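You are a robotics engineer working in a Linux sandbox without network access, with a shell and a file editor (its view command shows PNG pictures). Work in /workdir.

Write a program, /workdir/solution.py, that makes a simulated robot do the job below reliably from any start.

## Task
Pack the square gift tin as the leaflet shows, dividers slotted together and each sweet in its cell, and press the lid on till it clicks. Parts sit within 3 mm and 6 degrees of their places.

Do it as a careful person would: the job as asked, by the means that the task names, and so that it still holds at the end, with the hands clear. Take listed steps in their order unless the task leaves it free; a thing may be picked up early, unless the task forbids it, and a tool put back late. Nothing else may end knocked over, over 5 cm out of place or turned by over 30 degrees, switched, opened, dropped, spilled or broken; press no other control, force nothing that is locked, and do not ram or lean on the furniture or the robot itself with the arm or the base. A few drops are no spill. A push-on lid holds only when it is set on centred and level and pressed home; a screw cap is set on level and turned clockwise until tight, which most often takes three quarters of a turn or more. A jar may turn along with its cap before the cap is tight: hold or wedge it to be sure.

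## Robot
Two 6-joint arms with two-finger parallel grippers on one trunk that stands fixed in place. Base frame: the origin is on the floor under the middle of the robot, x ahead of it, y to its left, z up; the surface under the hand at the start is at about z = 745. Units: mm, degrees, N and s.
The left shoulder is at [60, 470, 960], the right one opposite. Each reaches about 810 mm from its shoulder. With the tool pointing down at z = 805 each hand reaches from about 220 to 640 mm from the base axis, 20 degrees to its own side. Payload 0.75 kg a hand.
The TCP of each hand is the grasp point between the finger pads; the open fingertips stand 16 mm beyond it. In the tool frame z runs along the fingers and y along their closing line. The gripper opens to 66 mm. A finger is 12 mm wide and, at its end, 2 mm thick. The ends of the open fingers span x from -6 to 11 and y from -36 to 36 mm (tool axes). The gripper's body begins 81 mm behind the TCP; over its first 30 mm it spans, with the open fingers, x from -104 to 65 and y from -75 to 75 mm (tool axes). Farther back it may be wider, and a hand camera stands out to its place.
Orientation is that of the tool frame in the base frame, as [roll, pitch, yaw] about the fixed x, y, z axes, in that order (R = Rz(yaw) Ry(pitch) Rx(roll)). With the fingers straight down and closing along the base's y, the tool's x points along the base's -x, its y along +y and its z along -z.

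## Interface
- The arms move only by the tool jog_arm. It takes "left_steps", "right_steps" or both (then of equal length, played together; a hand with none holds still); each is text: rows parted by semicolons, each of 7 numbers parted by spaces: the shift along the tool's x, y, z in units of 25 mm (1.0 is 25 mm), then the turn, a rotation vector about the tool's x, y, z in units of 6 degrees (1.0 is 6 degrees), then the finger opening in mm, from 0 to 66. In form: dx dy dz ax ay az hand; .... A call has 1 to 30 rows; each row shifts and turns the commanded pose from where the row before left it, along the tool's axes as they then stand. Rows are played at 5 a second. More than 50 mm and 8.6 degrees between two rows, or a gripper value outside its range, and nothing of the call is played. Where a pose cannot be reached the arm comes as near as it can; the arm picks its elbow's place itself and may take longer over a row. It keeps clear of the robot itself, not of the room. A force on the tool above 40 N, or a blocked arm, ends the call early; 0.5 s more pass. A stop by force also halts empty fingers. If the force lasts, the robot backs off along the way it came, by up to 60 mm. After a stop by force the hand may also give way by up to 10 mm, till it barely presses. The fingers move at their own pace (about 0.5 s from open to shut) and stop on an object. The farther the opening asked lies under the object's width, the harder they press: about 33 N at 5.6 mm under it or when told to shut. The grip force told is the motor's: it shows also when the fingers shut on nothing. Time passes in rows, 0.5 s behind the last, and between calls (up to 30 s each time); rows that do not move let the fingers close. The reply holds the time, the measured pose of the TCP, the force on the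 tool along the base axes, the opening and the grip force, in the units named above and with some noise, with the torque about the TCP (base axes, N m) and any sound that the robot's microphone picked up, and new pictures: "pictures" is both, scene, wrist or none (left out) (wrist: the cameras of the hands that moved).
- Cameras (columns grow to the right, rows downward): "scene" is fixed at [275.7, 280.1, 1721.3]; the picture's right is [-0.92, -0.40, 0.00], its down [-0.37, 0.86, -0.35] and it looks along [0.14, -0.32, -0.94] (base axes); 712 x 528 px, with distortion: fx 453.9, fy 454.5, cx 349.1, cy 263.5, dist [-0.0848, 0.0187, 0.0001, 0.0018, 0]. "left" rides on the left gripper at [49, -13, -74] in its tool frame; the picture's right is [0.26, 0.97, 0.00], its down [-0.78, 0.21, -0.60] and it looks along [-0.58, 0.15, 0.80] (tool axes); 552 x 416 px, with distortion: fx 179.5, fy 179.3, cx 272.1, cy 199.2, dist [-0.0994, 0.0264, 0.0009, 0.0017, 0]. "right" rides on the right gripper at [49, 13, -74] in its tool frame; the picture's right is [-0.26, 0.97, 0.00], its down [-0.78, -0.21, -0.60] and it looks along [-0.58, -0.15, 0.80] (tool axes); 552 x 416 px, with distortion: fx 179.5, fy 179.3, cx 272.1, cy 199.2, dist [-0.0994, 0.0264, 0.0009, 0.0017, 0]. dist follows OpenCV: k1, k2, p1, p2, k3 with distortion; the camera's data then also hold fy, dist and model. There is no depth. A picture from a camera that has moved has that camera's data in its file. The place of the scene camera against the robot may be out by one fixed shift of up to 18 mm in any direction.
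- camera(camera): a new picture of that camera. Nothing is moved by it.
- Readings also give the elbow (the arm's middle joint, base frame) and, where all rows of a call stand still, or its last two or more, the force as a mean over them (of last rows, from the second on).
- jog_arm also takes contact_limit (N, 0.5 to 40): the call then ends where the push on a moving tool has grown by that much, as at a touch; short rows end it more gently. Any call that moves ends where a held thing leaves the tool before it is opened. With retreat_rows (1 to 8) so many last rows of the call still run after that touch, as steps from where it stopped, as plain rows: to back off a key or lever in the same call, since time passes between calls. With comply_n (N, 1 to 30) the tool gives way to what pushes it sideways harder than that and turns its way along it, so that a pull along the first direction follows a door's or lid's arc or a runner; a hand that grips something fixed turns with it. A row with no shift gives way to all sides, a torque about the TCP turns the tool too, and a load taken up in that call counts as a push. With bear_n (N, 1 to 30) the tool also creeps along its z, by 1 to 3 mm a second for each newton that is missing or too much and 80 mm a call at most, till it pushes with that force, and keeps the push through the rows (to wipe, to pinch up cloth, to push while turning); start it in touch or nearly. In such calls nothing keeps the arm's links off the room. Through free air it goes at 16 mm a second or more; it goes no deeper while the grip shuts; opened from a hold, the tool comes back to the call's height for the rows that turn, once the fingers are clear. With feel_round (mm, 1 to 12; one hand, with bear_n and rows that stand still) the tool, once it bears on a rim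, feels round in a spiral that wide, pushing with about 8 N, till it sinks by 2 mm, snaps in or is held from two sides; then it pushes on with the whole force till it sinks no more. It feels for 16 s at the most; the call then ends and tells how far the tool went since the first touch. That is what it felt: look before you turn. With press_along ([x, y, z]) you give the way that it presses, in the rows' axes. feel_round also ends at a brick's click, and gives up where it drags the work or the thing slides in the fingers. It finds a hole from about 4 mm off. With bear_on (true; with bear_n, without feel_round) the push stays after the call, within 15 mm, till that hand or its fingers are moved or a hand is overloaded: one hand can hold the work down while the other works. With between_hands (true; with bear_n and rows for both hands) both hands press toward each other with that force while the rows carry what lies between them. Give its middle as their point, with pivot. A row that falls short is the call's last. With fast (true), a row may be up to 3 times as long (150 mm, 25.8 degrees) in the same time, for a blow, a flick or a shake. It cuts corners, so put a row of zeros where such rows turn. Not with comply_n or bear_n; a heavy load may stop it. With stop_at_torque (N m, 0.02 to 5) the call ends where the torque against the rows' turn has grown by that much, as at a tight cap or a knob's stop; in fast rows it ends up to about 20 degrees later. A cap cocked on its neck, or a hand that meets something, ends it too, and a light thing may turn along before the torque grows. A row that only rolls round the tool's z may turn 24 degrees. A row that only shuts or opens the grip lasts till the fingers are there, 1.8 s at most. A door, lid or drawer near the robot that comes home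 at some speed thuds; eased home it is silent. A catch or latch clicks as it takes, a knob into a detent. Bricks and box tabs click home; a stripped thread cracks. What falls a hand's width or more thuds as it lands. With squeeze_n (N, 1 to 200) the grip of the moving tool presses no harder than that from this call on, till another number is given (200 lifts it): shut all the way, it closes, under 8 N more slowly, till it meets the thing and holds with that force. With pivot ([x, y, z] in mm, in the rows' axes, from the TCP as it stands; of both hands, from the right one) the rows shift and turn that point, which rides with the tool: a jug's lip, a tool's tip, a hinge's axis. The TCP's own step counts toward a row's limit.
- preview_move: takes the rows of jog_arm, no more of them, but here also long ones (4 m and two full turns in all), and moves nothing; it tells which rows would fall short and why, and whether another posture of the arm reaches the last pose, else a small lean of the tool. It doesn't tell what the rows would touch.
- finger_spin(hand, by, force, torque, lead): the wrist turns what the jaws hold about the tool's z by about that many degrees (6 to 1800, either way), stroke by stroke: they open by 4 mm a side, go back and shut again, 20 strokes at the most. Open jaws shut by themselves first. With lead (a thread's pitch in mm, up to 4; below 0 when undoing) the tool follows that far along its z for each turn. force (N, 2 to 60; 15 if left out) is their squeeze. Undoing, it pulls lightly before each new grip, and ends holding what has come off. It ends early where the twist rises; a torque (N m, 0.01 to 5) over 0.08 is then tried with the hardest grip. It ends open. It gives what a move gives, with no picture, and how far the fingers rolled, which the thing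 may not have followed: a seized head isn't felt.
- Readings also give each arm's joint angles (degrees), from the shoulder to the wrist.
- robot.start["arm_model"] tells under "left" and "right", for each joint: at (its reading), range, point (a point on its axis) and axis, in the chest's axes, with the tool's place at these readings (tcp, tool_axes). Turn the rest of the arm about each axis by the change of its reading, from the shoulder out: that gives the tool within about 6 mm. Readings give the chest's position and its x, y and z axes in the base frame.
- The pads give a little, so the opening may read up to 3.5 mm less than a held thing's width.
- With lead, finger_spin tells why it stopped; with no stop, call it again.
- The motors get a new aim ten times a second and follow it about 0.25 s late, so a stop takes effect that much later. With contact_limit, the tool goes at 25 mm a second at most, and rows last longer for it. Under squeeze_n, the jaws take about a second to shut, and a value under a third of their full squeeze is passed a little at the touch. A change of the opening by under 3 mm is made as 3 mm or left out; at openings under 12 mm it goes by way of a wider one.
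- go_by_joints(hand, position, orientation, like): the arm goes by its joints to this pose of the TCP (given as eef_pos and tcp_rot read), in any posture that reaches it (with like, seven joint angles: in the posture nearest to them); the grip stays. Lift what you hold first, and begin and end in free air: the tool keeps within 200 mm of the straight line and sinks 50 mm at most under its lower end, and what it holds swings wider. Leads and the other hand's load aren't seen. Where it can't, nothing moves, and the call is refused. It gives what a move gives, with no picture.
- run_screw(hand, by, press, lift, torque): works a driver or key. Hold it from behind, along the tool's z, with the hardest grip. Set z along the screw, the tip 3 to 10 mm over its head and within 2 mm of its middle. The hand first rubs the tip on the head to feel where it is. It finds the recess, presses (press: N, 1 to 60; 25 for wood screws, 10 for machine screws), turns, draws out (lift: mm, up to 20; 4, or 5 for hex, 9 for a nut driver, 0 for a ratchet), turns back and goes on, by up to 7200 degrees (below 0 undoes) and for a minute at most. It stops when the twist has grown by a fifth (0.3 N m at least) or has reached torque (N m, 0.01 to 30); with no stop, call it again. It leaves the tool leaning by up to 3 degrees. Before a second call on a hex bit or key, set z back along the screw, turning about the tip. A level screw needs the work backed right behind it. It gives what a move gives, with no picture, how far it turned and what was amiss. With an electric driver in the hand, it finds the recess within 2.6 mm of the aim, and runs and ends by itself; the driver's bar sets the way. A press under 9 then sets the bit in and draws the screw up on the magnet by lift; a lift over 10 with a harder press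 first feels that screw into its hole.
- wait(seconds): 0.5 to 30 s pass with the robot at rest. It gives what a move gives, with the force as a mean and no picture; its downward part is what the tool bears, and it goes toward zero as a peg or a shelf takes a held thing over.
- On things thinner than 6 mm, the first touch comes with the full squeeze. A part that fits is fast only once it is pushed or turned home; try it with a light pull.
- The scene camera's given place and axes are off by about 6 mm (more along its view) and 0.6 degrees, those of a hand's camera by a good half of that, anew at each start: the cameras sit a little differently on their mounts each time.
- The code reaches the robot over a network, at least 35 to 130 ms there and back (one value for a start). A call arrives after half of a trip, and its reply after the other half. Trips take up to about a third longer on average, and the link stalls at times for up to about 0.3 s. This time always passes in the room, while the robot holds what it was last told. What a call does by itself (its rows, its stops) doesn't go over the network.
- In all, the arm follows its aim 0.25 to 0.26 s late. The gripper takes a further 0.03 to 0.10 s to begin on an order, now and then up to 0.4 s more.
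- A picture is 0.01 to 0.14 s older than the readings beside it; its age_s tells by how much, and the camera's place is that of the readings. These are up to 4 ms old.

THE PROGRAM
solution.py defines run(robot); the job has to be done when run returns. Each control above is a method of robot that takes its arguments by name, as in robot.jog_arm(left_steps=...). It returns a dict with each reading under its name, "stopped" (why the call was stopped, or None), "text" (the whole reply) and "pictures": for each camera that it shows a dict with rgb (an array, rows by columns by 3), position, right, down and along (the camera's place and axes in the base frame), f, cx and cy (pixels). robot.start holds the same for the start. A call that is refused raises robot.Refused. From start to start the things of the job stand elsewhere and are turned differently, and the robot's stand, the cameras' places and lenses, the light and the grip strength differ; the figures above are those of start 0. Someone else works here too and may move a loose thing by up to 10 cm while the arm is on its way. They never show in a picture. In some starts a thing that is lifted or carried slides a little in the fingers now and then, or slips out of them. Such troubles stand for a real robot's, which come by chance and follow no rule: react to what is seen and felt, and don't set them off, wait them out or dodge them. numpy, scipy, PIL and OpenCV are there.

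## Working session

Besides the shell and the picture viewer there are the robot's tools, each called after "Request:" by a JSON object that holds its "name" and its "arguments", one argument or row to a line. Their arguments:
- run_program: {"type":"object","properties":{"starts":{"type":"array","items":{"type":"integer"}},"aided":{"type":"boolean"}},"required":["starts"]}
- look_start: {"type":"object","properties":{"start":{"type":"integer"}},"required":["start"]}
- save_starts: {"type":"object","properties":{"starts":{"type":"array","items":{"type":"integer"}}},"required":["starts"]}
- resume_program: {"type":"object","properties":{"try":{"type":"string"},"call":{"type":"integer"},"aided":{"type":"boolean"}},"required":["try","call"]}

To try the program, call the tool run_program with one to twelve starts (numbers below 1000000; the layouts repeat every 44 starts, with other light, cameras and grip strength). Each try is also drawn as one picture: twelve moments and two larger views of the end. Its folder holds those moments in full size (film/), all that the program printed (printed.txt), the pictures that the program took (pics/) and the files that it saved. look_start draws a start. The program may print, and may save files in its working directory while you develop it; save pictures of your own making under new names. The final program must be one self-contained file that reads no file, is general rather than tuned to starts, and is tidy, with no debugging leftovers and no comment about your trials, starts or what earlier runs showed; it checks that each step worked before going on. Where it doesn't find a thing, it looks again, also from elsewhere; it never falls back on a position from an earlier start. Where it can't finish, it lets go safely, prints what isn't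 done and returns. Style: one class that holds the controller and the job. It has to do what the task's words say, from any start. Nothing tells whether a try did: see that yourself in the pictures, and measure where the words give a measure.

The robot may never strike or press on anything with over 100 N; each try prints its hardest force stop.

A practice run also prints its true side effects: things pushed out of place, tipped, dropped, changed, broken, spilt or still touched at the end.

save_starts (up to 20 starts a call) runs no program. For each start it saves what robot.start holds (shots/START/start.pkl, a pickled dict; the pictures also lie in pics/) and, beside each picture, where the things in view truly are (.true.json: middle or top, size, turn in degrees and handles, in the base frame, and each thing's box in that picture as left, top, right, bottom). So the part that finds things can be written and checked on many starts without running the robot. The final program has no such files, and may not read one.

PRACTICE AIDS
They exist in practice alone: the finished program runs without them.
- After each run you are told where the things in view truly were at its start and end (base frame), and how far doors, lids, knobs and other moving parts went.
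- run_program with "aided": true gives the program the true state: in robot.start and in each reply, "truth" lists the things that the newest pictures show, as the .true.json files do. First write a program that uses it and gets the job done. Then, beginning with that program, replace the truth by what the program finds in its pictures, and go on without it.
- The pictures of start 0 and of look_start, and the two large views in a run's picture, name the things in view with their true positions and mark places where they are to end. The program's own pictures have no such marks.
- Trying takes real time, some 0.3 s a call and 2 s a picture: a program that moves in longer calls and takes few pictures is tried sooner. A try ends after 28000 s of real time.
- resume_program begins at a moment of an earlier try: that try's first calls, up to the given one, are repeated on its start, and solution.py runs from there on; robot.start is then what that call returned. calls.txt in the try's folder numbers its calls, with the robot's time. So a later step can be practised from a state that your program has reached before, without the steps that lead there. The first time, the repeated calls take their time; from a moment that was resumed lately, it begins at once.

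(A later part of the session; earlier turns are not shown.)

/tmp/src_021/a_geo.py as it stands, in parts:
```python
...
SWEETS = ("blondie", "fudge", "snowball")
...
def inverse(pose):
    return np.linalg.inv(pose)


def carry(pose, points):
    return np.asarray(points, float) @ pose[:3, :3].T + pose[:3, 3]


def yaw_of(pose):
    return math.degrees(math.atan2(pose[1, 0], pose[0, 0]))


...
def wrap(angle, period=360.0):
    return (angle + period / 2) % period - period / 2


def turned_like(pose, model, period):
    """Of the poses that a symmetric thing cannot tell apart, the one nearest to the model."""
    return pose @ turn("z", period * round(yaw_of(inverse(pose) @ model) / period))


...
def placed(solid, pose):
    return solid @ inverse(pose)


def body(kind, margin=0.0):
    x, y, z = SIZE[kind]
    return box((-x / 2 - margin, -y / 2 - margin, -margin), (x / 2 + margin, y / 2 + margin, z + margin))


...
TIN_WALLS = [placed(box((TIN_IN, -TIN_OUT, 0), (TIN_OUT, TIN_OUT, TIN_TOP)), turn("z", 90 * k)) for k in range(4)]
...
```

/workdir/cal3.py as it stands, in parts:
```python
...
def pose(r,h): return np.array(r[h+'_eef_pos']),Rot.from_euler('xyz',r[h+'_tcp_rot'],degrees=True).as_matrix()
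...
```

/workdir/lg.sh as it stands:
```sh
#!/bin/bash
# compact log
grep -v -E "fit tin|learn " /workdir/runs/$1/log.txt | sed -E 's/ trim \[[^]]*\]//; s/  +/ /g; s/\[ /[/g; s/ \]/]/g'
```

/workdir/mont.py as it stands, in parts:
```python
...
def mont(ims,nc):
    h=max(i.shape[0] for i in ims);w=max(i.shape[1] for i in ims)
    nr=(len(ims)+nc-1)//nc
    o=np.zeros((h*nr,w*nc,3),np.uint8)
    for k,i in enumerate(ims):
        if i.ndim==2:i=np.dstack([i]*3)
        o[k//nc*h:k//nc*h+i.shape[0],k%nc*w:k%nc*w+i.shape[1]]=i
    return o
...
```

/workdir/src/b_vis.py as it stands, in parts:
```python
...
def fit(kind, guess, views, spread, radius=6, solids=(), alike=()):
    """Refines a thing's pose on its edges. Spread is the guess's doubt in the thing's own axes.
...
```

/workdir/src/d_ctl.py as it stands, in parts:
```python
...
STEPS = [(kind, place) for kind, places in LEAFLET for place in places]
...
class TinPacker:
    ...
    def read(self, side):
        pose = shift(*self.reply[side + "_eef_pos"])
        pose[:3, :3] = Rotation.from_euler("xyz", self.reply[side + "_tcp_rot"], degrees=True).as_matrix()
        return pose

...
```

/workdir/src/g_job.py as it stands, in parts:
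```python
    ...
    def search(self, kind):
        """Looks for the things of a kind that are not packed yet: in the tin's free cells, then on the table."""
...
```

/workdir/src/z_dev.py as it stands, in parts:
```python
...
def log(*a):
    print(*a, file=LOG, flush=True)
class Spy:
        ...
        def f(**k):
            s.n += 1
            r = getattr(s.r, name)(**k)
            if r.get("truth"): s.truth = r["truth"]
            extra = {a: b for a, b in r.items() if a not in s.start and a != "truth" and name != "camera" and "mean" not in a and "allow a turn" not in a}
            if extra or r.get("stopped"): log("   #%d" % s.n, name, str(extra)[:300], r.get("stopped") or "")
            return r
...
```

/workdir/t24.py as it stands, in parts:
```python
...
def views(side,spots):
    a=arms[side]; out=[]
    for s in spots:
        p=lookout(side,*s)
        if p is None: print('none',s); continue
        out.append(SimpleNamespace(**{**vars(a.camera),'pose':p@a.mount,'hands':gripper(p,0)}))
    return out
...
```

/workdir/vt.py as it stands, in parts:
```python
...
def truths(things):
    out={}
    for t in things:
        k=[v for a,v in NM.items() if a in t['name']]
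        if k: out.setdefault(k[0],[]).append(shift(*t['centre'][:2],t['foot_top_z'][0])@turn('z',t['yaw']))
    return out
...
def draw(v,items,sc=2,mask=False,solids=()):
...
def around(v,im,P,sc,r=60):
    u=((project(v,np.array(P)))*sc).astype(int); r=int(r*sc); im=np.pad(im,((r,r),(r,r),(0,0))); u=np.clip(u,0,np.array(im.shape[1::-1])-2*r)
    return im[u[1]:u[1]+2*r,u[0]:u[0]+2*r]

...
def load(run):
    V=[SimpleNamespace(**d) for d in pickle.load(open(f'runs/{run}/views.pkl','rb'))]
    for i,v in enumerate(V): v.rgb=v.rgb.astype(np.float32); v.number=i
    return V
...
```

```bash
cd /workdir && cat > /tmp/b23.py <<'E'
from vt import *
V=pickle.load(open('runs/023_start23/views.pkl','rb'))
last=None
for i,v in enumerate(V):
    if not v['truth']: continue
    s=[(t['name'][:14],t['centre'],t['foot_top_z'],t['yaw']) for t in v['truth'] if ('blondie' in t['name'] or 'tin' in t['name'].split()[-1:])]
    if s!=last: print(i,v['call'],v['tag'],s)
    last=s
E
PYTHONPATH=.:$PYTHONPATH python /tmp/b23.py | cut -c1-260 | tail -70; ./lg.sh 023_start23 | grep -E "PICK|OFFSET blondie|TROUBLE|SNAP|drew" | cut -c1-150 | head -60
```

```text
0 7 persist/first_look/find_tin [('square gift ti', [472.0, -8.0, 772.0], [745.0, 799.0], -101.0), ('blondie square', [389.0, -298.0, 758.0], [749.0, 767.0], -93.0), ('blondie square', [595.0, -242.0, 758.0], [749.0, 767.0], -107.0)]
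21 68 hover/confirm/look_at_tin [('square gift ti', [515.0, -37.0, 772.0], [745.0, 799.0], -101.0), ('blondie square', [389.0, -298.0, 758.0], [749.0, 767.0], -93.0), ('blondie square', [595.0, -242.0, 758.0], [749.0, 767.0], -107.0)]
25 92 <genexpr>/sight_tin/sight_tin [('square gift ti', [348.0, -17.0, 772.0], [745.0, 799.0], -91.0), ('blondie square', [389.0, -298.0, 758.0], [749.0, 767.0], -93.0), ('blondie square', [595.0, -242.0, 758.0], [749.0, 767.0], -107.0)]
45 159 slot_card/enter_card/look_at_tin [('square gift ti', [348.0, -16.0, 772.0], [745.0, 799.0], -91.0), ('blondie square', [389.0, -298.0, 758.0], [749.0, 767.0], -93.0), ('blondie square', [595.0, -242.0, 758.0], [749.0, 767.0], -107.0)]
46 161 slot_card/enter_card/look_at_tin [('square gift ti', [348.0, -12.0, 772.0], [745.0, 799.0], -90.0), ('blondie square', [389.0, -298.0, 758.0], [749.0, 767.0], -93.0), ('blondie square', [595.0, -242.0, 758.0], [749.0, 767.0], -107.0)]
47 163 slot_card/enter_card/look_at_tin [('square gift ti', [348.0, -10.0, 772.0], [745.0, 799.0], -89.0), ('blondie square', [389.0, -298.0, 758.0], [749.0, 767.0], -93.0), ('blondie square', [595.0, -242.0, 758.0], [749.0, 767.0], -107.0)]
50 167 follow/follow/look_at_tin [('square gift ti', [348.0, -5.0, 772.0], [745.0, 799.0], -89.0), ('blondie square', [389.0, -298.0, 758.0], [749.0, 767.0], -93.0), ('blondie square', [595.0, -242.0, 758.0], [749.0, 767.0], -107.0)]
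52 170 follow/follow/look_at_tin [('square gift ti', [348.0, -4.0, 772.0], [745.0, 799.0], -89.0), ('blondie square', [389.0, -298.0, 758.0], [749.0, 767.0], -93.0), ('blondie square', [595.0, -242.0, 758.0], [749.0, 767.0], -107.0)]
62 199 slot_card/enter_card/look_at_tin [('square gift ti', [348.0, -3.0, 772.0], [745.0, 799.0], -89.0), ('blondie square', [389.0, -298.0, 758.0], [749.0, 767.0], -93.0), ('blondie square', [595.0, -242.0, 758.0], [749.0, 767.0], -107.0)]
65 203 follow/follow/look_at_tin [('square gift ti', [347.0, 2.0, 772.0], [745.0, 799.0], -90.0), ('blondie square', [389.0, -298.0, 758.0], [749.0, 767.0], -93.0), ('blondie square', [595.0, -242.0, 758.0], [749.0, 767.0], -107.0)]
71 214 follow/follow/look_at_tin [('square gift ti', [346.0, 3.0, 772.0], [745.0, 799.0], -90.0), ('blondie square', [389.0, -298.0, 758.0], [749.0, 767.0], -93.0), ('blondie square', [595.0, -242.0, 758.0], [749.0, 767.0], -107.0)]
77 237 slot_card/enter_card/look_at_tin [('square gift ti', [344.0, 4.0, 772.0], [745.0, 799.0], -89.0), ('blondie square', [389.0, -298.0, 758.0], [749.0, 767.0], -93.0), ('blondie square', [595.0, -242.0, 758.0], [749.0, 767.0], -107.0)]
78 239 slot_card/enter_card/look_at_tin [('square gift ti', [342.0, 4.0, 772.0], [745.0, 799.0], -89.0), ('blondie square', [389.0, -298.0, 758.0], [749.0, 767.0], -93.0), ('blondie square', [595.0, -242.0, 758.0], [749.0, 767.0], -107.0)]
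79 241 slot_card/enter_card/look_at_tin [('square gift ti', [339.0, 4.0, 772.0], [745.0, 799.0], -89.0), ('blondie square', [389.0, -298.0, 758.0], [749.0, 767.0], -93.0), ('blondie square', [595.0, -242.0, 758.0], [749.0, 767.0], -107.0)]
82 245 follow/follow/look_at_tin [('square gift ti', [336.0, 4.0, 772.0], [745.0, 799.0], -88.0), ('blondie square', [389.0, -298.0, 758.0], [749.0, 767.0], -93.0), ('blondie square', [595.0, -242.0, 758.0], [749.0, 767.0], -107.0)]
84 249 follow/follow/look_at_tin [('square gift ti', [335.0, 5.0, 772.0], [745.0, 799.0], -88.0), ('blondie square', [389.0, -298.0, 758.0], [749.0, 767.0], -93.0), ('blondie square', [595.0, -242.0, 758.0], [749.0, 767.0], -107.0)]
88 255 follow/follow/look_at_tin [('square gift ti', [335.0, 4.0, 772.0], [745.0, 799.0], -88.0), ('blondie square', [389.0, -298.0, 758.0], [749.0, 767.0], -93.0), ('blondie square', [595.0, -242.0, 758.0], [749.0, 767.0], -107.0)]
94 279 slot_card/enter_card/look_at_tin [('square gift ti', [333.0, 4.0, 772.0], [745.0, 799.0], -89.0), ('blondie square', [389.0, -298.0, 758.0], [749.0, 767.0], -93.0), ('blondie square', [595.0, -242.0, 758.0], [749.0, 767.0], -107.0)]
97 283 follow/follow/look_at_tin [('square gift ti', [330.0, 4.0, 772.0], [745.0, 799.0], -89.0), ('blondie square', [389.0, -298.0, 758.0], [749.0, 767.0], -93.0), ('blondie square', [595.0, -242.0, 758.0], [749.0, 767.0], -107.0)]
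103 294 follow/follow/look_at_tin [('square gift ti', [330.0, 3.0, 772.0], [745.0, 799.0], -90.0), ('blondie square', [389.0, -298.0, 758.0], [749.0, 767.0], -93.0), ('blondie square', [595.0, -242.0, 758.0], [749.0, 767.0], -107.0)]
105 297 follow/follow/look_at_tin [('square gift ti', [331.0, 2.0, 772.0], [745.0, 799.0], -90.0), ('blondie square', [389.0, -298.0, 758.0], [749.0, 767.0], -93.0), ('blondie square', [595.0, -242.0, 758.0], [749.0, 767.0], -107.0)]
107 300 follow/follow/look_at_tin [('square gift ti', [332.0, -1.0, 772.0], [745.0, 799.0], -90.0), ('blondie square', [389.0, -298.0, 758.0], [749.0, 767.0], -93.0), ('blondie square', [595.0, -242.0, 758.0], [749.0, 767.0], -107.0)]
109 303 follow/follow/look_at_tin [('square gift ti', [336.0, -8.0, 772.0], [745.0, 799.0], -90.0), ('blondie square', [389.0, -298.0, 758.0], [749.0, 767.0], -93.0), ('blondie square', [595.0, -242.0, 758.0], [749.0, 767.0], -107.0)]
111 306 follow/follow/look_at_tin [('square gift ti', [340.0, -14.0, 772.0], [745.0, 799.0], -90.0), ('blondie square', [389.0, -298.0, 758.0], [749.0, 767.0], -93.0), ('blondie square', [595.0, -242.0, 758.0], [749.0, 767.0], -107.0)]
113 316 pick/hover/confirm [('square gift ti', [340.0, -15.0, 772.0], [745.0, 799.0], -90.0), ('blondie square', [389.0, -298.0, 758.0], [749.0, 767.0], -93.0), ('blondie square', [595.0, -242.0, 758.0], [749.0, 767.0], -107.0)]
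115 324 follow/follow/look_at_tin [('square gift ti', [340.0, -15.0, 772.0], [745.0, 799.0], -90.0), ('blondie square', [389.0, -298.0, 758.0], [749.0, 767.0], -93.0), ('blondie square', [341.0, -15.0, 826.0], [817.0, 835.0], -1.0)]
116 329 follow/follow/look_at_tin [('square gift ti', [340.0, -15.0, 772.0], [745.0, 799.0], -90.0), ('blondie square', [389.0, -298.0, 758.0], [749.0, 767.0], -93.0), ('blondie square', [339.0, -15.0, 794.0], [784.0, 805.0], 0.0)]
117 335 pack/pack/look_at_tin [('square gift ti', [340.0, -15.0, 772.0], [745.0, 799.0], -90.0), ('blondie square', [389.0, -298.0, 758.0], [749.0, 767.0], -93.0), ('blondie square', [340.0, -15.0, 758.0], [749.0, 767.0], 0.0)]
120 350 follow/follow/look_at_tin [('square gift ti', [340.0, -15.0, 772.0], [745.0, 799.0], -90.0), ('blondie square', [342.0, -13.0, 826.0], [817.0, 835.0], 0.0), ('blondie square', [340.0, -15.0, 758.0], [749.0, 767.0], 0.0)]
121 354 follow/follow/look_at_tin [('square gift ti', [340.0, -15.0, 772.0], [745.0, 799.0], -90.0), ('blondie square', [343.0, -14.0, 796.0], [786.0, 806.0], -1.0), ('blondie square', [340.0, -15.0, 758.0], [749.0, 767.0], 0.0)]
122 360 pack/pack/look_at_tin [('square gift ti', [340.0, -15.0, 772.0], [745.0, 799.0], -90.0), ('blondie square', [340.0, -14.0, 776.0], [767.0, 785.0], -2.0), ('blondie square', [340.0, -16.0, 758.0], [749.0, 767.0], 0.0)]
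125 374 follow/follow/look_at_tin [('square gift ti', [340.0, -15.0, 772.0], [745.0, 799.0], -90.0), ('blondie square', [340.0, -14.0, 822.0], [813.0, 831.0], 0.0), ('blondie square', [340.0, -16.0, 758.0], [749.0, 767.0], 0.0)]
126 376 follow/follow/look_at_tin [('square gift ti', [340.0, -15.0, 772.0], [745.0, 799.0], -90.0), ('blondie square', [340.0, -15.0, 798.0], [788.0, 808.0], -2.0), ('blondie square', [340.0, -16.0, 758.0], [749.0, 767.0], 0.0)]
127 386 pack/pack/look_at_tin [('square gift ti', [340.0, -15.0, 772.0], [745.0, 799.0], -90.0), ('blondie square', [340.0, -15.0, 776.0], [767.0, 785.0], -2.0), ('blondie square', [338.0, -18.0, 758.0], [749.0, 767.0], 0.0)]
141 455 pack/pack/look_at_tin [('square gift ti', [340.0, -14.0, 772.0], [745.0, 799.0], -91.0), ('blondie square', [340.0, -15.0, 776.0], [767.0, 785.0], -3.0), ('blondie square', [338.0, -18.0, 758.0], [749.0, 767.0], 0.0)]
147 480 pack/pack/look_at_tin [('square gift ti', [343.0, -15.0, 772.0], [745.0, 799.0], -91.0), ('blondie square', [341.0, -15.0, 776.0], [767.0, 785.0], -3.0), ('blondie square', [340.0, -18.0, 758.0], [749.0, 767.0], 0.0)]
152 502 pack/pack/look_at_tin [('square gift ti', [342.0, -15.0, 772.0], [745.0, 799.0], -91.0), ('blondie square', [341.0, -15.0, 776.0], [767.0, 785.0], -3.0), ('blondie square', [340.0, -18.0, 758.0], [749.0, 767.0], 0.0)]
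157 526 pack/pack/look_at_tin [('square gift ti', [343.0, -15.0, 772.0], [745.0, 799.0], -91.0), ('blondie square', [341.0, -15.0, 776.0], [767.0, 785.0], -3.0), ('blondie square', [340.0, -19.0, 758.0], [749.0, 767.0], 0.0)]
188 671 pack/pack/look_at_tin [('square gift ti', [344.0, -15.0, 772.0], [745.0, 799.0], -91.0), ('blondie square', [341.0, -15.0, 776.0], [767.0, 785.0], -3.0), ('blondie square', [340.0, -19.0, 758.0], [749.0, 767.0], 0.0)]
195 694 follow/follow/look_at_tin [('square gift ti', [344.0, -15.0, 772.0], [745.0, 799.0], -91.0), ('blondie square', [344.0, -14.0, 824.0], [815.0, 833.0], -1.0), ('blondie square', [340.0, -19.0, 758.0], [749.0, 767.0], 0.0)]
196 696 follow/follow/look_at_tin [('square gift ti', [344.0, -15.0, 772.0], [745.0, 799.0], -91.0), ('blondie square', [343.0, -15.0, 797.0], [787.0, 807.0], -2.0), ('blondie square', [340.0, -19.0, 758.0], [749.0, 767.0], 0.0)]
197 701 pack/pack/look_at_tin [('square gift ti', [344.0, -15.0, 772.0], [745.0, 799.0], -91.0), ('blondie square', [345.0, -15.0, 776.0], [767.0, 785.0], 0.0), ('blondie square', [340.0, -19.0, 758.0], [749.0, 767.0], 0.0)]
200 714 follow/follow/look_at_tin [('square gift ti', [344.0, -15.0, 772.0], [745.0, 799.0], -91.0), ('blondie square', [344.0, -15.0, 824.0], [815.0, 833.0], -1.0), ('blondie square', [340.0, -19.0, 758.0], [749.0, 767.0], 0.0)]
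201 716 follow/follow/look_at_tin [('square gift ti', [344.0, -15.0, 772.0], [745.0, 799.0], -91.0), ('blondie square', [345.0, -15.0, 796.0], [786.0, 806.0], -2.0), ('blondie square', [340.0, -19.0, 758.0], [749.0, 767.0], 0.0)]
202 722 pack/pack/look_at_tin [('square gift ti', [344.0, -15.0, 772.0], [745.0, 799.0], -91.0), ('blondie square', [343.0, -16.0, 776.0], [767.0, 785.0], -1.0), ('blondie square', [340.0, -18.0, 758.0], [749.0, 767.0], 0.0)]
210 760 pack/pack/look_at_tin [('square gift ti', [341.0, -15.0, 772.0], [745.0, 799.0], -91.0), ('blondie square', [342.0, -15.0, 776.0], [767.0, 785.0], -1.0), ('blondie square', [338.0, -18.0, 758.0], [749.0, 767.0], 0.0)]
215 781 pack/pack/look_at_tin [('square gift ti', [342.0, -17.0, 772.0], [745.0, 799.0], -90.0), ('blondie square', [342.0, -17.0, 776.0], [767.0, 785.0], -1.0), ('blondie square', [339.0, -20.0, 758.0], [749.0, 767.0], 0.0)]
218 799 follow/follow/look_at_tin [('square gift ti', [341.0, -17.0, 772.0], [745.0, 799.0], -91.0), ('blondie square', [342.0, -17.0, 776.0], [767.0, 785.0], -1.0), ('blondie square', [338.0, -20.0, 758.0], [749.0, 767.0], 0.0)]
220 806 pack/pack/look_at_tin [('square gift ti', [340.0, -18.0, 772.0], [745.0, 799.0], -91.0), ('blondie square', [340.0, -18.0, 776.0], [767.0, 785.0], -1.0), ('blondie square', [337.0, -21.0, 758.0], [749.0, 767.0], 0.0)]
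234 852 lay_lid/follow/follow [('square gift ti', [340.0, -19.0, 772.0], [745.0, 799.0], -91.0), ('blondie square', [340.0, -19.0, 776.0], [767.0, 785.0], -1.0), ('blondie square', [337.0, -22.0, 758.0], [749.0, 767.0], 0.0)]
 PICK right tin [472. -6.] [472. -6.] cost 1.4 lean 0 roll 0 0 yaw -11 turn 0 notch 0.00
TROUBLE the tin is not where it was
 PICK right tin [515. -35.] [515. -35.] cost 1.7 lean 4 roll 0 0 yaw -11 turn 0 notch 0.00
 drew tin [515.19 -35.17] 79.0 -> [345.19 -15.17] 90.0 edge 242.53199271793534
SNAP 125 ('card', array([0., -30., 4.])) t 334
 PICK left card [312. 243.] [0. -30.] cost 2.5 lean 8 roll 0 0 yaw -98 turn 0 notch 1.08
SNAP 180 ('card', array([0., 30., 4.])) t 410
 PICK left card [352. 237.] [0. 30.] cost 1.2 lean 0 roll 0 0 yaw -98 turn 0 notch 1.01
SNAP 218 ('card', array([30., 0., 4.])) t 467
 PICK left card [428. 225.] [30. 0.] cost 1.1 lean 0 roll 0 0 yaw -96 turn 0 notch 0.14
SNAP 259 ('card', array([-30., 0., 4.])) t 527
 PICK left card [388. 229.] [-30. 0.] cost 2.1 lean 4 roll 0 0 yaw -96 turn 0 notch 0.09
SNAP 310 ('blondie', array([0., 0., 4.])) t 597
 PICK right blondie [594. -241.] [0. 0.] cost 3.9 lean 4 roll 0 0 yaw -17 turn 90 notch 0.00
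 OFFSET blondie [0. 0. 4.] [-0.72 -0.07 0.13 -0.06 -0.18 0.93]
SNAP 335 ('blondie', array([0., 0., 22.])) t 643
 PICK right blondie [389. -296.] [0. 0.] cost 1.1 lean 0 roll 0 0 yaw -4 turn 0 notch 0.00
 OFFSET blondie [0. 0. 22.] [1.34 0.1 -0.19 0.03 0.04 -0.91]
 PICK right blondie [340. -11.] [0. 0.] cost 1.5 lean 4 roll 0 0 yaw 88 turn 0 notch 0.00
 OFFSET blondie [0. 0. 22.] [0.54 0.3 0.04 -0.02 -0.01 -1.31]
SNAP 386 ('fudge', array([60., -60., 4.])) t 720
 PICK right fudge [538. -202.] [60. -60.] cost 8.7 lean 8 roll 0 -6 yaw -2 turn 0 notch 0.00
SNAP 427 ('fudge', array([60., 60., 4.])) t 784
 PICK right fudge [516. -319.] [60. 60.] cost 3.6 lean 0 roll 0 6 yaw -18 turn 0 notch 0.00
 PICK left fudge [280. 46.] [60. 60.] cost 5.1 lean 0 roll -6 -6 yaw -91 turn -0 notch 0.00
SNAP 480 ('fudge', array([-60., -60., 4.])) t 872
 PICK right fudge [412. -177.] [-60. -60.] cost 3.1 lean 0 roll 0 -6 yaw 73 turn 0 notch 0.00
SNAP 502 ('fudge', array([-60., 60., 4.])) t 909
 PICK right fudge [458. -280.] [-60. 60.] cost 2.9 lean 0 roll 0 6 yaw 79 turn 0 notch 0.00
SNAP 526 ('snowball', array([60., 0., 4.])) t 948
 PICK right snowball [585. -304.] [60. 0.] cost 3.1 lean 8 roll 0 0 yaw 15 turn -15 notch 0.00
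 PICK left snowball [346. 49.] [60. 0.] cost 1.3 lean 0 roll 0 0 yaw -91 turn -15 notch 0.00
SNAP 598 ('snowball', array([0., -60., 4.])) t 1062
 PICK right snowball [527. -261.] [0. -60.] cost 2.3 lean 4 roll 0 0 yaw 30 turn -120 notch 0.00
SNAP 624 ('snowball', array([0., 60., 4.])) t 1107
 PICK right snowball [470. -218.] [0. 60.] cost 1.1 lean 0 roll 0 0 yaw 45 turn -135 notch 0.00
SNAP 649 ('snowball', array([-60., 0., 4.])) t 1148
 PICK right snowball [401. -237.] [-60. 0.] cost 0.8 lean 0 roll 0 0 yaw 30 turn -30 notch 0.00
 OFFSET blondie [0. 0. 22.] [-0.54 2.28 0.51 -0.07 -0.03 -2.15]
SNAP 681 ('blondie', array([0., 0., 22.])) t 1193
 PICK right blondie [342. -14.] [0. 0.] cost 1.5 lean 4 roll 0 0 yaw 87 turn 0 notch 0.00
 OFFSET blondie [0. 0. 22.] [1.45 -1.34 0.06 0.01 -0.08 0.94]
 PICK right blondie [345. -12.] [0. 0.] cost 1.5 lean 4 roll 0 0 yaw 90 turn 0 notch 0.00
 OFFSET blondie [0. 0. 22.] [0.36 0.5 0.05 0. -0.04 0.07]
SNAP 722 ('fudge', array([60., -60., 4.])) t 1251
 PICK left fudge [403. 45.] [60. -60.] cost 9.0 lean 0 roll 6 6 yaw -1 turn -0 notch 0.00
SNAP 760 ('fudge', array([60., 60., 4.])) t 1323
 PICK left fudge [284. 48.] [60. 60.] cost 6.6 lean 0 roll 6 6 yaw 1 turn -0 notch 0.00
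SNAP 781 ('fudge', array([-60., -60., 4.])) t 1356
 PICK right fudge [402. -77.] [-60. -60.] cost 8.2 lean 0 roll -6 -6 yaw 88 turn 0 notch 0.00
 OFFSET blondie [0. 0. 22.] [-0.26 -0.54 0.49 -0.07 -0.01 -0.03]
SNAP 816 ('lid', array([0. , 0. , 40.5])) t 1407
 PICK left lid [569. 219.] [0. 0.] cost 2.4 lean 8 roll 0 0 yaw -88 turn -90 notch 0.00
```

```bash
cd /workdir && ls runs/023_start23 | head -40; cat runs/023_start23/printed.txt; cat vt.py; cat sv.py zv.py
```

```text
calls.txt
film
film.png
log.txt
pics
plays.pkl
printed.txt
snap125.pkl
snap180.pkl
snap218.pkl
snap259.pkl
snap310.pkl
snap335.pkl
snap386.pkl
snap427.pkl
snap480.pkl
snap502.pkl
snap526.pkl
snap598.pkl
snap624.pkl
snap649.pkl
snap681.pkl
snap722.pkl
snap760.pkl
snap781.pkl
snap816.pkl
solution.py
views.pkl
#68 the tin is not where it was
The tin is packed and its lid has clicked.
calls 860 sim 1493 real 1520
from dv import *
import json,time
exec(open('src/a_geo.py').read()+open('src/b_vis.py').read())
NM={'gift':'tin','lid':'lid','divider':'card','fudge':'fudge','snow':'snowball','blond':'blondie'}
def truths(things):
    out={}
    for t in things:
        k=[v for a,v in NM.items() if a in t['name']]
        if k: out.setdefault(k[0],[]).append(shift(*t['centre'][:2],t['foot_top_z'][0])@turn('z',t['yaw']))
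    return out
def truth(s): return truths(json.load(open(f'shots/{s}/pics/000_scene.true.json'))['things'])
def calviews(s,tags):
    CAL=pickle.load(open('cal5.pkl','rb')); out=[]
    for e in pics(f'runs/006_start{s}'):
        if e['tag'] in tags:
            h=e['cam']; v=make_view(e['pic']); c=CAL[s,h]; M=np.eye(4); M[:3,3],M[:3,:3]=c['m']; sg=-1 if h=='left' else 1
            q=joints_for(h,v.pose@inverse(M))+c['x'][:6]*[sg,1,1,sg,1,sg]; M[:3,3],M[:3,:3]=c['true']; v.tool=tool_pose(h,q); v.raw=v.pose; v.pose=v.tool@M
            v.gap=e['read'][h+'_finger_gap']; v.hands=gripper(v.tool,v.gap); v.side=h; out.append(v)
    return out
def draw(v,items,sc=2,mask=False,solids=()):
    im=cv2.resize(v.rgb[:,:,::-1].astype(np.uint8),None,fx=sc,fy=sc,interpolation=cv2.INTER_CUBIC)
    if mask:
        h,w=v.rgb.shape[:2]; g=np.stack(np.meshgrid(np.arange(w),np.arange(h)),-1).reshape(-1,1,2).astype(float)
        K=np.array([[v.focal[0],0,v.centre[0]],[0,v.focal[1],v.centre[1]],[0,0,1]]); u=cv2.undistortPoints(g,K,np.array(v.dist))[:,0]
        m=blocked(v.pose[:3,3],carry(v.pose,np.c_[u,np.ones(len(u))]*300),v.hands).reshape(h,w).astype(np.uint8)
        cv2.drawContours(im,cv2.findContours(cv2.resize(m,None,fx=sc,fy=sc),cv2.RETR_LIST,cv2.CHAIN_APPROX_NONE)[0],-1,(0,255,0),1)
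    for it in items:
        k,p=it[:2]; col=it[2] if len(it)>2 else (255,255,0)
        for e in EDGES[k](carry(inverse(p),v.pose[:3,3])):
            X=carry(p,e[1]); X=X[~blocked(v.pose[:3,3],X,[*v.hands,*solids] if k!='finger' else [])]
            for u in project(v,X):
                if abs(u).max()<2000: cv2.circle(im,tuple(np.round(((u+.5)*sc-.5)*16).astype(int).tolist()),14,col,-1,cv2.LINE_AA,4)
    return im
def around(v,im,P,sc,r=60):
    u=((project(v,np.array(P)))*sc).astype(int); r=int(r*sc); im=np.pad(im,((r,r),(r,r),(0,0))); u=np.clip(u,0,np.array(im.shape[1::-1])-2*r)
    return im[u[1]:u[1]+2*r,u[0]:u[0]+2*r]

def rect(v,pose,xr,yr,res=4,grid=10):
    xs=np.arange(xr[0],xr[1],1/res);ys=np.arange(yr[1],yr[0],-1/res)
    G=np.stack(np.meshgrid(xs,ys,[0]),-1)[:,:,0]
    im=cv2.remap(v.rgb,project(v,carry(pose,G)).astype(np.float32),None,cv2.INTER_CUBIC).clip(0,255).astype(np.uint8)[:,:,::-1].copy()
    if grid:
        for x in range(-300,300,grid):
            for y in range(-300,300,grid):
                cv2.circle(im,(int(round((x-xr[0])*res)),int(round((yr[1]-y)*res))),2 if x==0 or y==0 else 1,(255,255,0),-1)
    return im

def load(run):
    V=[SimpleNamespace(**d) for d in pickle.load(open(f'runs/{run}/views.pkl','rb'))]
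    for i,v in enumerate(V): v.rgb=v.rgb.astype(np.float32); v.number=i
    return V
def bgr(v,sc=1): return cv2.resize(v.rgb[:,:,::-1].astype(np.uint8),None,fx=sc,fy=sc,interpolation=cv2.INTER_AREA if sc<1 else cv2.INTER_CUBIC)
def label(im,t): im=im.copy(); cv2.putText(im,str(t),(4,16),0,.5,(0,0,0),3); cv2.putText(im,str(t),(4,16),0,.5,(255,255,0),1); return im
S8=[1, 6, 11, 15, 18, 19, 20, 26, 2, 13, 27, 30]
def shown(v,sc=1,mask=False,guess=False,kinds=None):
    it=[(k,v.pose@g,(255,0,255)) for k,p,g in v.fits if guess and (not kinds or k in kinds)]+[(k,v.pose@p) for k,p,g in v.fits if not kinds or k in kinds]
    return label(draw(v,it,sc,mask),'%d #%d %s'%(v.number,v.call,v.tag))
from vt import *
# sv.py run ncols scale idx...
V=load(sys.argv[1])
if len(sys.argv)==2: print([(v.number,v.tag.split('/')[-1]) for v in V]); sys.exit()
sc=float(sys.argv[3]); raw=sc<0; sc=abs(sc)
cv2.imwrite('v/a.png',mont([label(bgr(V[int(i)],sc),i) if raw else shown(V[int(i)],sc) for i in sys.argv[4:]],int(sys.argv[2])))
from vt import *
# zv.py run ncols scale radius idx...   zoom round the last fitted thing
V=load(sys.argv[1]); sc=float(sys.argv[3]); raw=sc<0; sc=abs(sc); r=int(sys.argv[4]); out=[]
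for i in sys.argv[5:]:
    v=V[int(i)]; k,p,g=v.fits[-1]; P=carry(v.pose@p,(0,0,SIZE[k][2]/2))
    im=bgr(v,sc) if raw else draw(v,[(k,v.pose@p)],sc)
    out.append(label(around(v,im,P,sc,r),'%s #%d %s'%(i,v.call,v.tag.split('/')[-2])))
cv2.imwrite('v/a.png',mont(out,int(sys.argv[2])))
```

```bash
cd /workdir && ./lg.sh 023_start23 | awk '/#37[0-9] |#38[0-6] /{p=1} p{print} /SNAP 386/{exit}' | cut -c1-170; for r in runs/0{1[5-9],2[0-3]}_*; do if grep -q "not in the fingers\|does not show in the fingers" $r/log.txt 2>/dev/null; then echo "== $r"; ./lg.sh $(basename $r) | grep -B5 -m2 -E "TROUBLE.*not in the fingers" | grep -E "move|TROUBLE|fingers" | cut -c1-130; fi; done
```

```text
 #370 move r [340. -12. 776.4] miss [0.2 0.1 0.2] F [1.7, 1.5, 0.0] gap 38.6
 #371 fingers r (0,) {} 31.5 3.7
 #372 move r [340.5 -11.6 824.8] miss [-0.1 -1.4 -1.1] F [-0.4, -0.3, -0.4] gap 31.5
 #373 move r [340.4 -12.4 824.8] miss [-0.7 0.1 -1.6] F [3.3, 5.0, -0.2] gap 31.5
 fit blondie [125] at [339.6 -12. 812.7] 90.8 d [0.7 0. -0.7 -0.3 -3.8 1.4] n 39 0.97
 follow blondie in tin [1.07 0.62 67.78] [-0.37 -3.86 1.35] tip [0.47 -0.07 10.51]
 #375 move r [340.3 -12.6 797.4] miss [0.3 -0.5 1.4] F [0.7, 1.2, -0.5] gap 31.5
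 fit blondie [126] at [340.9 -13.4 788.1] 89.7 d [0.1 -0.3 -0.2 0.6 -0.6 0.2] n 26 0.96
 follow blondie in tin [-0.38 -0.55 43.25] [0.36 -0.74 0.22] tip [0.43 0.3 10.73]
 #377 move r [340.1 -12.6 782.5] miss [1.2 -0.6 1.] F [-1.4, -2.7, -0.2] gap 31.5
 #378 move r [340.1 -12.6 778.3] miss [0.9 0.3 0.2] F [3.4, 4.2, -1.0] gap 31.5
 #379 move r [340.1 -12.6 778.3] miss [0.1 -1.3 -0.2] F [0.2, -1.1, -1.1] gap 31.5
 #380 move r [340.1 -12.6 778.3] miss [0.1 1.9 1.9] F [0.3, 0.7, 0.0] gap 31.5
 #381 move r [340.1 -12.6 778.3] miss [-1.2 -0.9 -0.1] F [-2.6, -4.5, -1.1] gap 31.5
 #382 move r [340.1 -12.6 778.3] miss [0.1 1.3 0.7] F [2.3, 3.2, -0.9] gap 31.5
 #383 move r [340.1 -12.6 778.3] miss [0.5 0.4 0.3] F [2.4, 4.6, 0.0] gap 31.5
 #384 fingers r (35.5,) {} 35.5 0.1
 #385 move r [340.1 -12.8 815.] miss [-0.3 -0.5 -1.6] F [-0.7, -0.1, -0.1] gap 35.5
 fit blondie [127] at [340.1 -12.2 766.8] 88.1 d [0.8 0.2 0. -0. -0. -1.3] n 31 1.00
 OFFSET blondie [0. 0. 22.] [0.54 0.3 0.04 -0.02 -0.01 -1.31]
SNAP 386 ('fudge', array([60., -60., 4.])) t 720
== runs/015_start0
== runs/016_start0
== runs/018_start0
 #20 move l [559.5 263. 843.1] miss [0.6 -0.6 -4.2] F [3.8, -2.6, -0.1] gap 0.0
 #20 fingers r (0,) {} 0.0 23.5
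 #21 move r [259.6 -153. 954.6] miss [-2. -1.6 -1.5] F [0.3, -0.4, 0.1] gap 0.0
 #23 move l [560. 262.4 843.1] miss [1.9 -0.3 -0.3] F [0.9, -0.3, -0.6] gap 0.0
TROUBLE the lid is not in the fingers
== runs/020_start5
== runs/020_start8
== runs/022_start16
```

```bash
cd /workdir && ls runs | sed 's/_start.*//' | uniq -c | tail -14; cat rv.py
```

```text
      1 010
      1 011
      3 012
      1 013
      1 014
      1 015
      1 016
      1 017
      1 018
      4 019
      8 020
     12 021
     12 022
     12 023
from vt import *
import glob
np.set_printoptions(precision=2,suppress=True,linewidth=200)
R={}
for r in sorted(glob.glob('runs/%s*/views.pkl'%sys.argv[1])):
    seen=set()
    for v in pickle.load(open(r,'rb')):
        v=SimpleNamespace(**v); tn=[f for f in v.fits if f[0]=='tin']; F=[f for f in v.fits if f[0] in SWEETS]
        if not F or not tn or 'follow' in v.tag: continue
        mode='review' if len({f[0] for f in F})==3 else 'single' if len(F)<3 else None
        T=truths(v.truth)
        if not mode or 'tin' not in T: continue
        tin=tn[-1][1]; tt=turned_like(T['tin'][0],v.pose@tin,90)
        for k,p,g in F:
            e=(inverse(tin)@p)[:3,3]
            key=(k,)+tuple((e*2).round())
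            if key in seen or k not in T: continue
            seen.add(key)
            c=min((carry(inverse(tt),q[:3,3]) for q in T[k]),key=lambda c:np.linalg.norm(c-e))
            if np.linalg.norm(c-e)>6: continue
            cell=np.round(c[:2]/60)*60; u=cell/np.linalg.norm(cell) if cell.any() else np.array([1.,0]); M=np.array([u,(-u[1],u[0])])
            R.setdefault((mode,k),[]).append(np.r_[M@(e-c)[:2],M@(c[:2]-cell),M@(e[:2]-cell)])
for k,a in sorted(R.items()): a=np.array(a); print(k,len(a),'est-true (rad,tan), true, est: mean',a.mean(0),'sd',a.std(0))
```

```bash
cd /workdir && for r in runs/0{1[0-9],2[0-3]}_*; do if grep -q "left the tool" $r/log.txt 2>/dev/null; then echo "== $r"; ./lg.sh $(basename $r) | grep -E "move|left the tool|fingers|PICK" | grep -v TROUBLE | grep -B3 -A1 "left the tool" | cut -c1-200; fi; done
```

```text
== runs/016_start0
 #679 move r [319.6 -9.2 825.9] miss [-2.9 -1.4 -1.2] F [-0.1, -0.1, -0.9] gap 32.8
 #681 move r [318.4 -8. 798.4] miss [-1.5 0.7 0.1] F [0.5, 1.3, -0.9] gap 32.8
 #682 move r [318.4 -8. 798.4] miss [-1.1 0.9 0.1] F [2.9, 2.8, -0.1] gap 32.8
 #684 jog_arm {'stopped in row 5 (right hand)': 'the held thing left the tool; the commanded pose is now the measured one'} stopped in row 5 (right hand): the held thing left the tool; the commanded p
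 #685 move r [318.5 -7.8 826.5] miss [-0.7 -1. -2.4] F [-1.0, -2.4, -0.8] gap 26.7
== runs/018_start0
 #15 fingers l (0,) {} 26.5 33.3
 #16 fingers r (0,) {} 0.0 23.7
 #17 move r [259. -153.8 954.6] miss [-2.9 -0.9 -1.2] F [-0.2, -0.8, -0.4] gap 0.0
 #19 jog_arm {'stopped in row 6 (left hand)': 'the held thing left the tool; the commanded pose is now the measured one'} stopped in row 6 (left hand): the held thing left the tool; the commanded pose
 #20 move l [559.5 263. 843.1] miss [0.6 -0.6 -4.2] F [3.8, -2.6, -0.1] gap 0.0
== runs/020_start2
 #461 move r [534.1 -138.6 760.6] miss [0.3 -1. 0.4] F [1.9, 0.9, -1.0] gap 47.7
 #462 move r [534.1 -138.6 760.6] miss [0.3 -0.3 0.3] F [0.2, -0.3, -0.7] gap 47.7
 #463 fingers r (0,) {} 31.9 3.3
 #464 jog_arm {'stopped in row 7 (right hand)': 'the held thing left the tool; the commanded pose is now the measured one'} stopped in row 7 (right hand): the held thing left the tool; the commanded p
 #466 fingers r (48,) {} 48.3 0.1
== runs/022_start17
 #270 move r [544.6 -220.2 756.7] miss [-0.4 -0.6 -0.1] F [-1.4, -0.4, -0.7] gap 47.7
 #271 fingers r (0,) {} 31.6 3.1
 #272 move r [544.8 -220.6 824.8] miss [0.1 -0.3 1.1] F [-0.2, -0.4, -0.9] gap 31.6
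 #273 jog_arm {'stopped in row 8 (right hand)': 'the held thing left the tool; the commanded pose is now the measured one'} stopped in row 8 (right hand): the held thing left the tool; the commanded p
 #275 fingers r (48,) {} 47.7 0.1
== runs/022_start21
 #876 move l [442.9 103.3 761.6] miss [-0.4 1.3 -0.3] F [-2.7, 3.2, -0.1] gap 34.6
 #877 move l [442.9 103.3 761.6] miss [-0.4 -0.1 0.1] F [-0.6, 1.2, -1.4] gap 34.6
 #878 fingers l (0,) {} 28.8 4.1
 #879 jog_arm {'stopped in row 7 (left hand)': 'the held thing left the tool; the commanded pose is now the measured one'} stopped in row 7 (left hand): the held thing left the tool; the commanded pos
 #880 fingers r (48,) {} 47.7 0.1
--
 #971 fingers l (0,) {} 26.6 33.2
 #972 fingers r (0,) {} 0.0 25.2
 #973 move r [260. -163.7 899.6] miss [1.4 1.4 -0.5] F [2.0, 2.1, 0.8] gap 0.0
 #975 jog_arm {'stopped in row 6 (left hand)': 'the held thing left the tool; the commanded pose is now the measured one'} stopped in row 6 (left hand): the held thing left the tool; the commanded pos
 #977 move l [613.3 394.9 845.] miss [-0.5 0.6 -3.1] F [3.3, -0.7, 0.0] gap 0.0
== runs/023_start45
 #362 move r [505.5 -354.7 775.2] miss [0.1 0.8 1.1] F [0.9, 0.6, 0.0] gap 45.4
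 #364 move r [505.7 -354.5 759.7] miss [-0.1 0.3 0.1] F [2.1, 1.4, -0.3] gap 45.4
 #365 fingers r (0,) {} 28.5 3.7
 #366 jog_arm {'stopped in row 7 (right hand)': 'the held thing left the tool; the commanded pose is now the measured one'} stopped in row 7 (right hand): the held thing left the tool; the commanded p
 #368 fingers r (48,) {} 47.8 0.1
```

```bash
cd /workdir
cat > /tmp/lb.py <<'E'
from vt import *
import glob
exec(open('src/c_plan.py').read()); exec(open('src/d_ctl.py').read().split('class ')[0])
np.set_printoptions(precision=2,suppress=True,linewidth=200)
ims=[]
for r in sorted(glob.glob('runs/023*/views.pkl')):
    V=load(r.split('/')[1])
    R=[v for v in V if len({f[0] for f in v.fits if f[0] in SWEETS})==3]
    for i in range(0,len(R),4):
        views=R[i:i+4]
        # tin: joint fit is the first tin fit; alone the second
        tin=views[0].pose@[f for f in views[0].fits if f[0]=='tin'][0][1]
        for v in views: v.pose=tin@inverse([f for f in v.fits if f[0]=='tin'][-1][1])
        T=truths(views[0].truth); tt=turned_like(T['tin'][0],tin,90)
        low=min((inverse(tt)@b for b in T['blondie']),key=lambda b:b[2,3])
        top=inverse(tin)@views[0].pose@[f for f in views[0].fits if f[0]=='blondie'][0][1]
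        solids=[placed(w,tin) for w in TIN_WALLS]+[placed(body(k,1.5),tin@p) for k,p in STEPS[:-1] if k!='blondie']
        s=fit('blondie',tin@STEPS[4][1],views,(3,3,.3,.3,.3,4),6,solids,[placed(body('blondie',1.0),tin@top)])
        e=inverse(tin)@s.pose
        sd=np.sqrt(np.diag(np.linalg.inv(s.information+np.diag(np.array((3,3,.3,.3,.3,4.))**-2))))
        print(r.split('/')[1],views[0].number,'true',low[:2,3],'%.0f'%wrap(yaw_of(low),90),'est',e[:2,3],'%.1f'%wrap(yaw_of(e),90),'n',s.count,'%.2f'%s.share,'sd',sd[[0,1,5]],'top',top[:2,3])
        if 'start23' in r and i==len(R)-4:
            print([carry(inverse(tin),v.pose[:3,3]).round() for v in views])
            for v in views: ims.append(around(v,draw(v,[('blondie',s.pose)],6),carry(tin,(0,0,20)),6,35))
cv2.imwrite('v/a.png',mont(ims,4))
E
PYTHONPATH=.:$PYTHONPATH python /tmp/lb.py
```

```text
023_start12 180 true [-0.93  2.03] -0 est [1.01 2.02] 0.6 n 35.0 0.52 sd [0.15 0.45 0.99] top [ 0.83 -0.3 ]
023_start13 181 true [ 0.02 -1.  ] -1 est [-1.56 -2.14] -0.3 n 49.0 0.49 sd [0.19 0.22 1.18] top [-0.9  -0.99]
023_start22 181 true [-0.98  1.02] 1 est [-1.08 -1.44] -0.2 n 2.0 0.04 sd [2.43 1.85 3.99] top [-0.06 -0.24]
023_start23 189 true [-4.07  3.93] 1 est [-2.8   1.23] 1.2 n 71.0 0.79 sd [0.13 0.2  0.84] top [-0.54  2.28]
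023_start23 221 true [-3.05  2.95] 1 est [-2.28  0.74] 1.3 n 80.0 0.89 sd [0.13 0.15 0.73] top [-0.26 -0.54]
[array([-30., -13., 214.]), array([-31.,  48., 212.]), array([  4.,   1., 208.]), array([ 15.,  54., 211.])]
023_start25 172 true [0. 0.] -0 est [ 0.05 -0.75] 0.9 n 60.0 0.91 sd [0.16 0.23 0.96] top [0.28 0.28]
023_start27 177 true [0. 0.] 0 est [0.45 0.22] 0.5 n 73.0 0.95 sd [0.18 0.14 0.68] top [-0.58  0.35]
023_start28 179 true [0.02 1.  ] 1 est [-0.83 -0.18] 0.7 n 27.0 0.52 sd [0.4  0.27 1.62] top [ 0.17 -0.55]
023_start29 160 true [-1.    0.02] 0 est [-0.29 -0.52] 0.3 n 51.0 0.74 sd [0.2  0.17 0.89] top [-0.43 -0.19]
023_start30 177 true [-1.  0.] 0 est [-1.77 -0.62] 1.8 n 19.0 0.59 sd [0.33 0.44 1.58] top [ 0.54 -0.09]
023_start31 162 true [0. 0.] 0 est [ 0.25 -1.46] -0.1 n 31.0 0.97 sd [0.49 0.18 1.13] top [ 0.29 -0.78]
023_start44 172 true [-0.02  1.  ] 0 est [-0.9   0.37] 0.0 n 64.0 1.00 sd [0.16 0.13 0.76] top [ 0.07 -0.18]
023_start44 182 true [-0.02  1.  ] 0 est [-1.    0.43] -0.2 n 64.0 1.00 sd [0.16 0.13 0.72] top [ 0.01 -0.2 ]
023_start45 199 true [0. 0.] -0 est [ 0.28 -1.01] -1.7 n 30.0 0.75 sd [0.71 0.2  1.31] top [0.3  0.89]
023_start45 221 true [0. 0.] 0 est [ 0.73 -1.44] -1.9 n 18.0 0.50 sd [0.74 0.25 1.6 ] top [0.32 0.09]
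```

View /workdir/v/a.png

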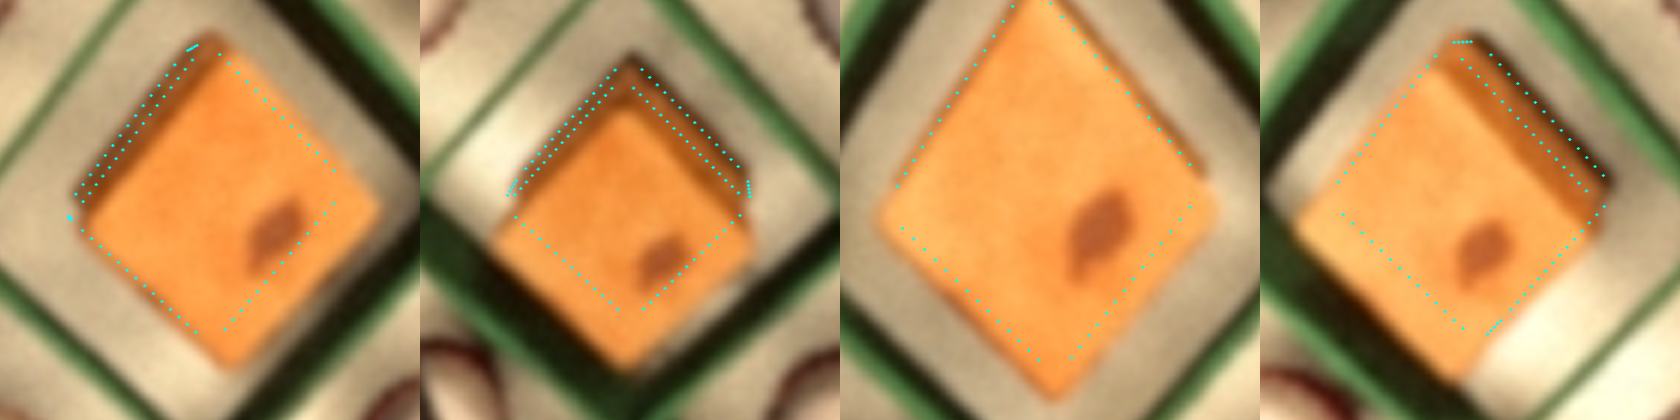

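```bash
cd /workdir && cat > /tmp/dr.py <<'E'
import re,glob,numpy as np
np.set_printoptions(precision=1,suppress=True,linewidth=200)
D={}
for r in sorted(glob.glob('runs/02[23]*/log.txt')):
    last={}; prev=''; out=[]; placed=False
    for l in open(r):
        if 'PICK' in l: placed=True
        m=re.search(r'OFFSET (\w+) \[(.*?)\] \[(.*?)\]',l)
        if m:
            k=m[1]; pl=tuple(float(x) for x in m[2].split()); o=np.array([float(x) for x in m[3].split()])
            if k=='card': continue
            if not placed and pl in last:
                d=(o-last[pl])[:2]; D.setdefault(k,[]).append(d)
                if k=='blondie': out.append('drift %s low %s -> %.1f'%(d,last[(0,0,4)][:2],np.linalg.norm(d+last[(0,0,4)][:2])))
            last[pl]=o; placed=False
    print(r.split('/')[1],out)
for k,d in D.items(): n=np.linalg.norm(d,axis=1); print(k,len(n),np.percentile(n,[50,75,90,97,100]))
E
python /tmp/dr.py
```

```text
022_start12 []
022_start13 []
022_start14 ['drift [ 0.4 -0.4] low [-0.8 -0.8] -> 1.2', 'drift [0.  0.2] low [-0.8 -0.8] -> 0.9']
022_start16 ['drift [-0.5 -0.7] low [-1.   0.2] -> 1.6']
022_start17 []
022_start19 ['drift [0.2 0.2] low [0.8 0.4] -> 1.1']
022_start21 ['drift [0.2 0.9] low [0.1 1.4] -> 2.3', 'drift [ 0.2 -0. ] low [0.1 1.4] -> 1.4', 'drift [0.  0.2] low [0.1 1.4] -> 1.6']
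022_start22 ['drift [-0.1 -0.9] low [-0.1  1.2] -> 0.4']
022_start23 ['drift [-0.8 -0.8] low [-0.9  0.7] -> 1.7']
022_start24 ['drift [0.3 0.1] low [ 0.4 -0.8] -> 1.0', 'drift [-0.   0.2] low [ 0.4 -0.8] -> 0.8']
022_start3 ['drift [ 0.4 -0.3] low [-0.2 -0.6] -> 0.9', 'drift [ 0.2 -0.1] low [-0.2 -0.6] -> 0.7']
022_start8 ['drift [ 0.2 -0.2] low [0.8 0.2] -> 0.9']
023_start12 ['drift [0.9 1.1] low [-0.5  0.5] -> 1.7']
023_start13 ['drift [-0.9 -0.5] low [-0.2 -1. ] -> 1.8']
023_start22 ['drift [-0.5  0.3] low [-0.4  1. ] -> 1.6']
023_start23 ['drift [-1.1  2. ] low [-0.7 -0.1] -> 2.6', 'drift [-0.6 -1. ] low [-0.7 -0.1] -> 1.7']
023_start25 ['drift [-0.2 -0.4] low [-0.7  0.2] -> 0.9']
023_start27 ['drift [0.  0.5] low [ 0.1 -0.6] -> 0.2']
023_start28 ['drift [-0.3 -0.3] low [-0.4  0.8] -> 0.9']
023_start29 ['drift [-0.5 -0.2] low [-0.7 -0. ] -> 1.2']
023_start30 ['drift [-0.2  0.5] low [-0.4  1. ] -> 1.6']
023_start31 ['drift [-0.4 -0.3] low [-0.6 -0.2] -> 1.1']
023_start44 ['drift [-0.5 -0. ] low [-0.1  1.1] -> 1.2', 'drift [-0.1 -0. ] low [-0.1  1.1] -> 1.1']
023_start45 ['drift [-0.6  0.4] low [-0.9 -0.3] -> 1.6', 'drift [ 0.  -0.8] low [-0.9 -0.3] -> 1.4']
blondie 29 [0.5 0.9 1.2 1.6 2.3]
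fudge 116 [0.6 0.8 1.1 1.5 2. ]
snowball 116 [0.5 0.8 1.2 1.4 1.6]
```

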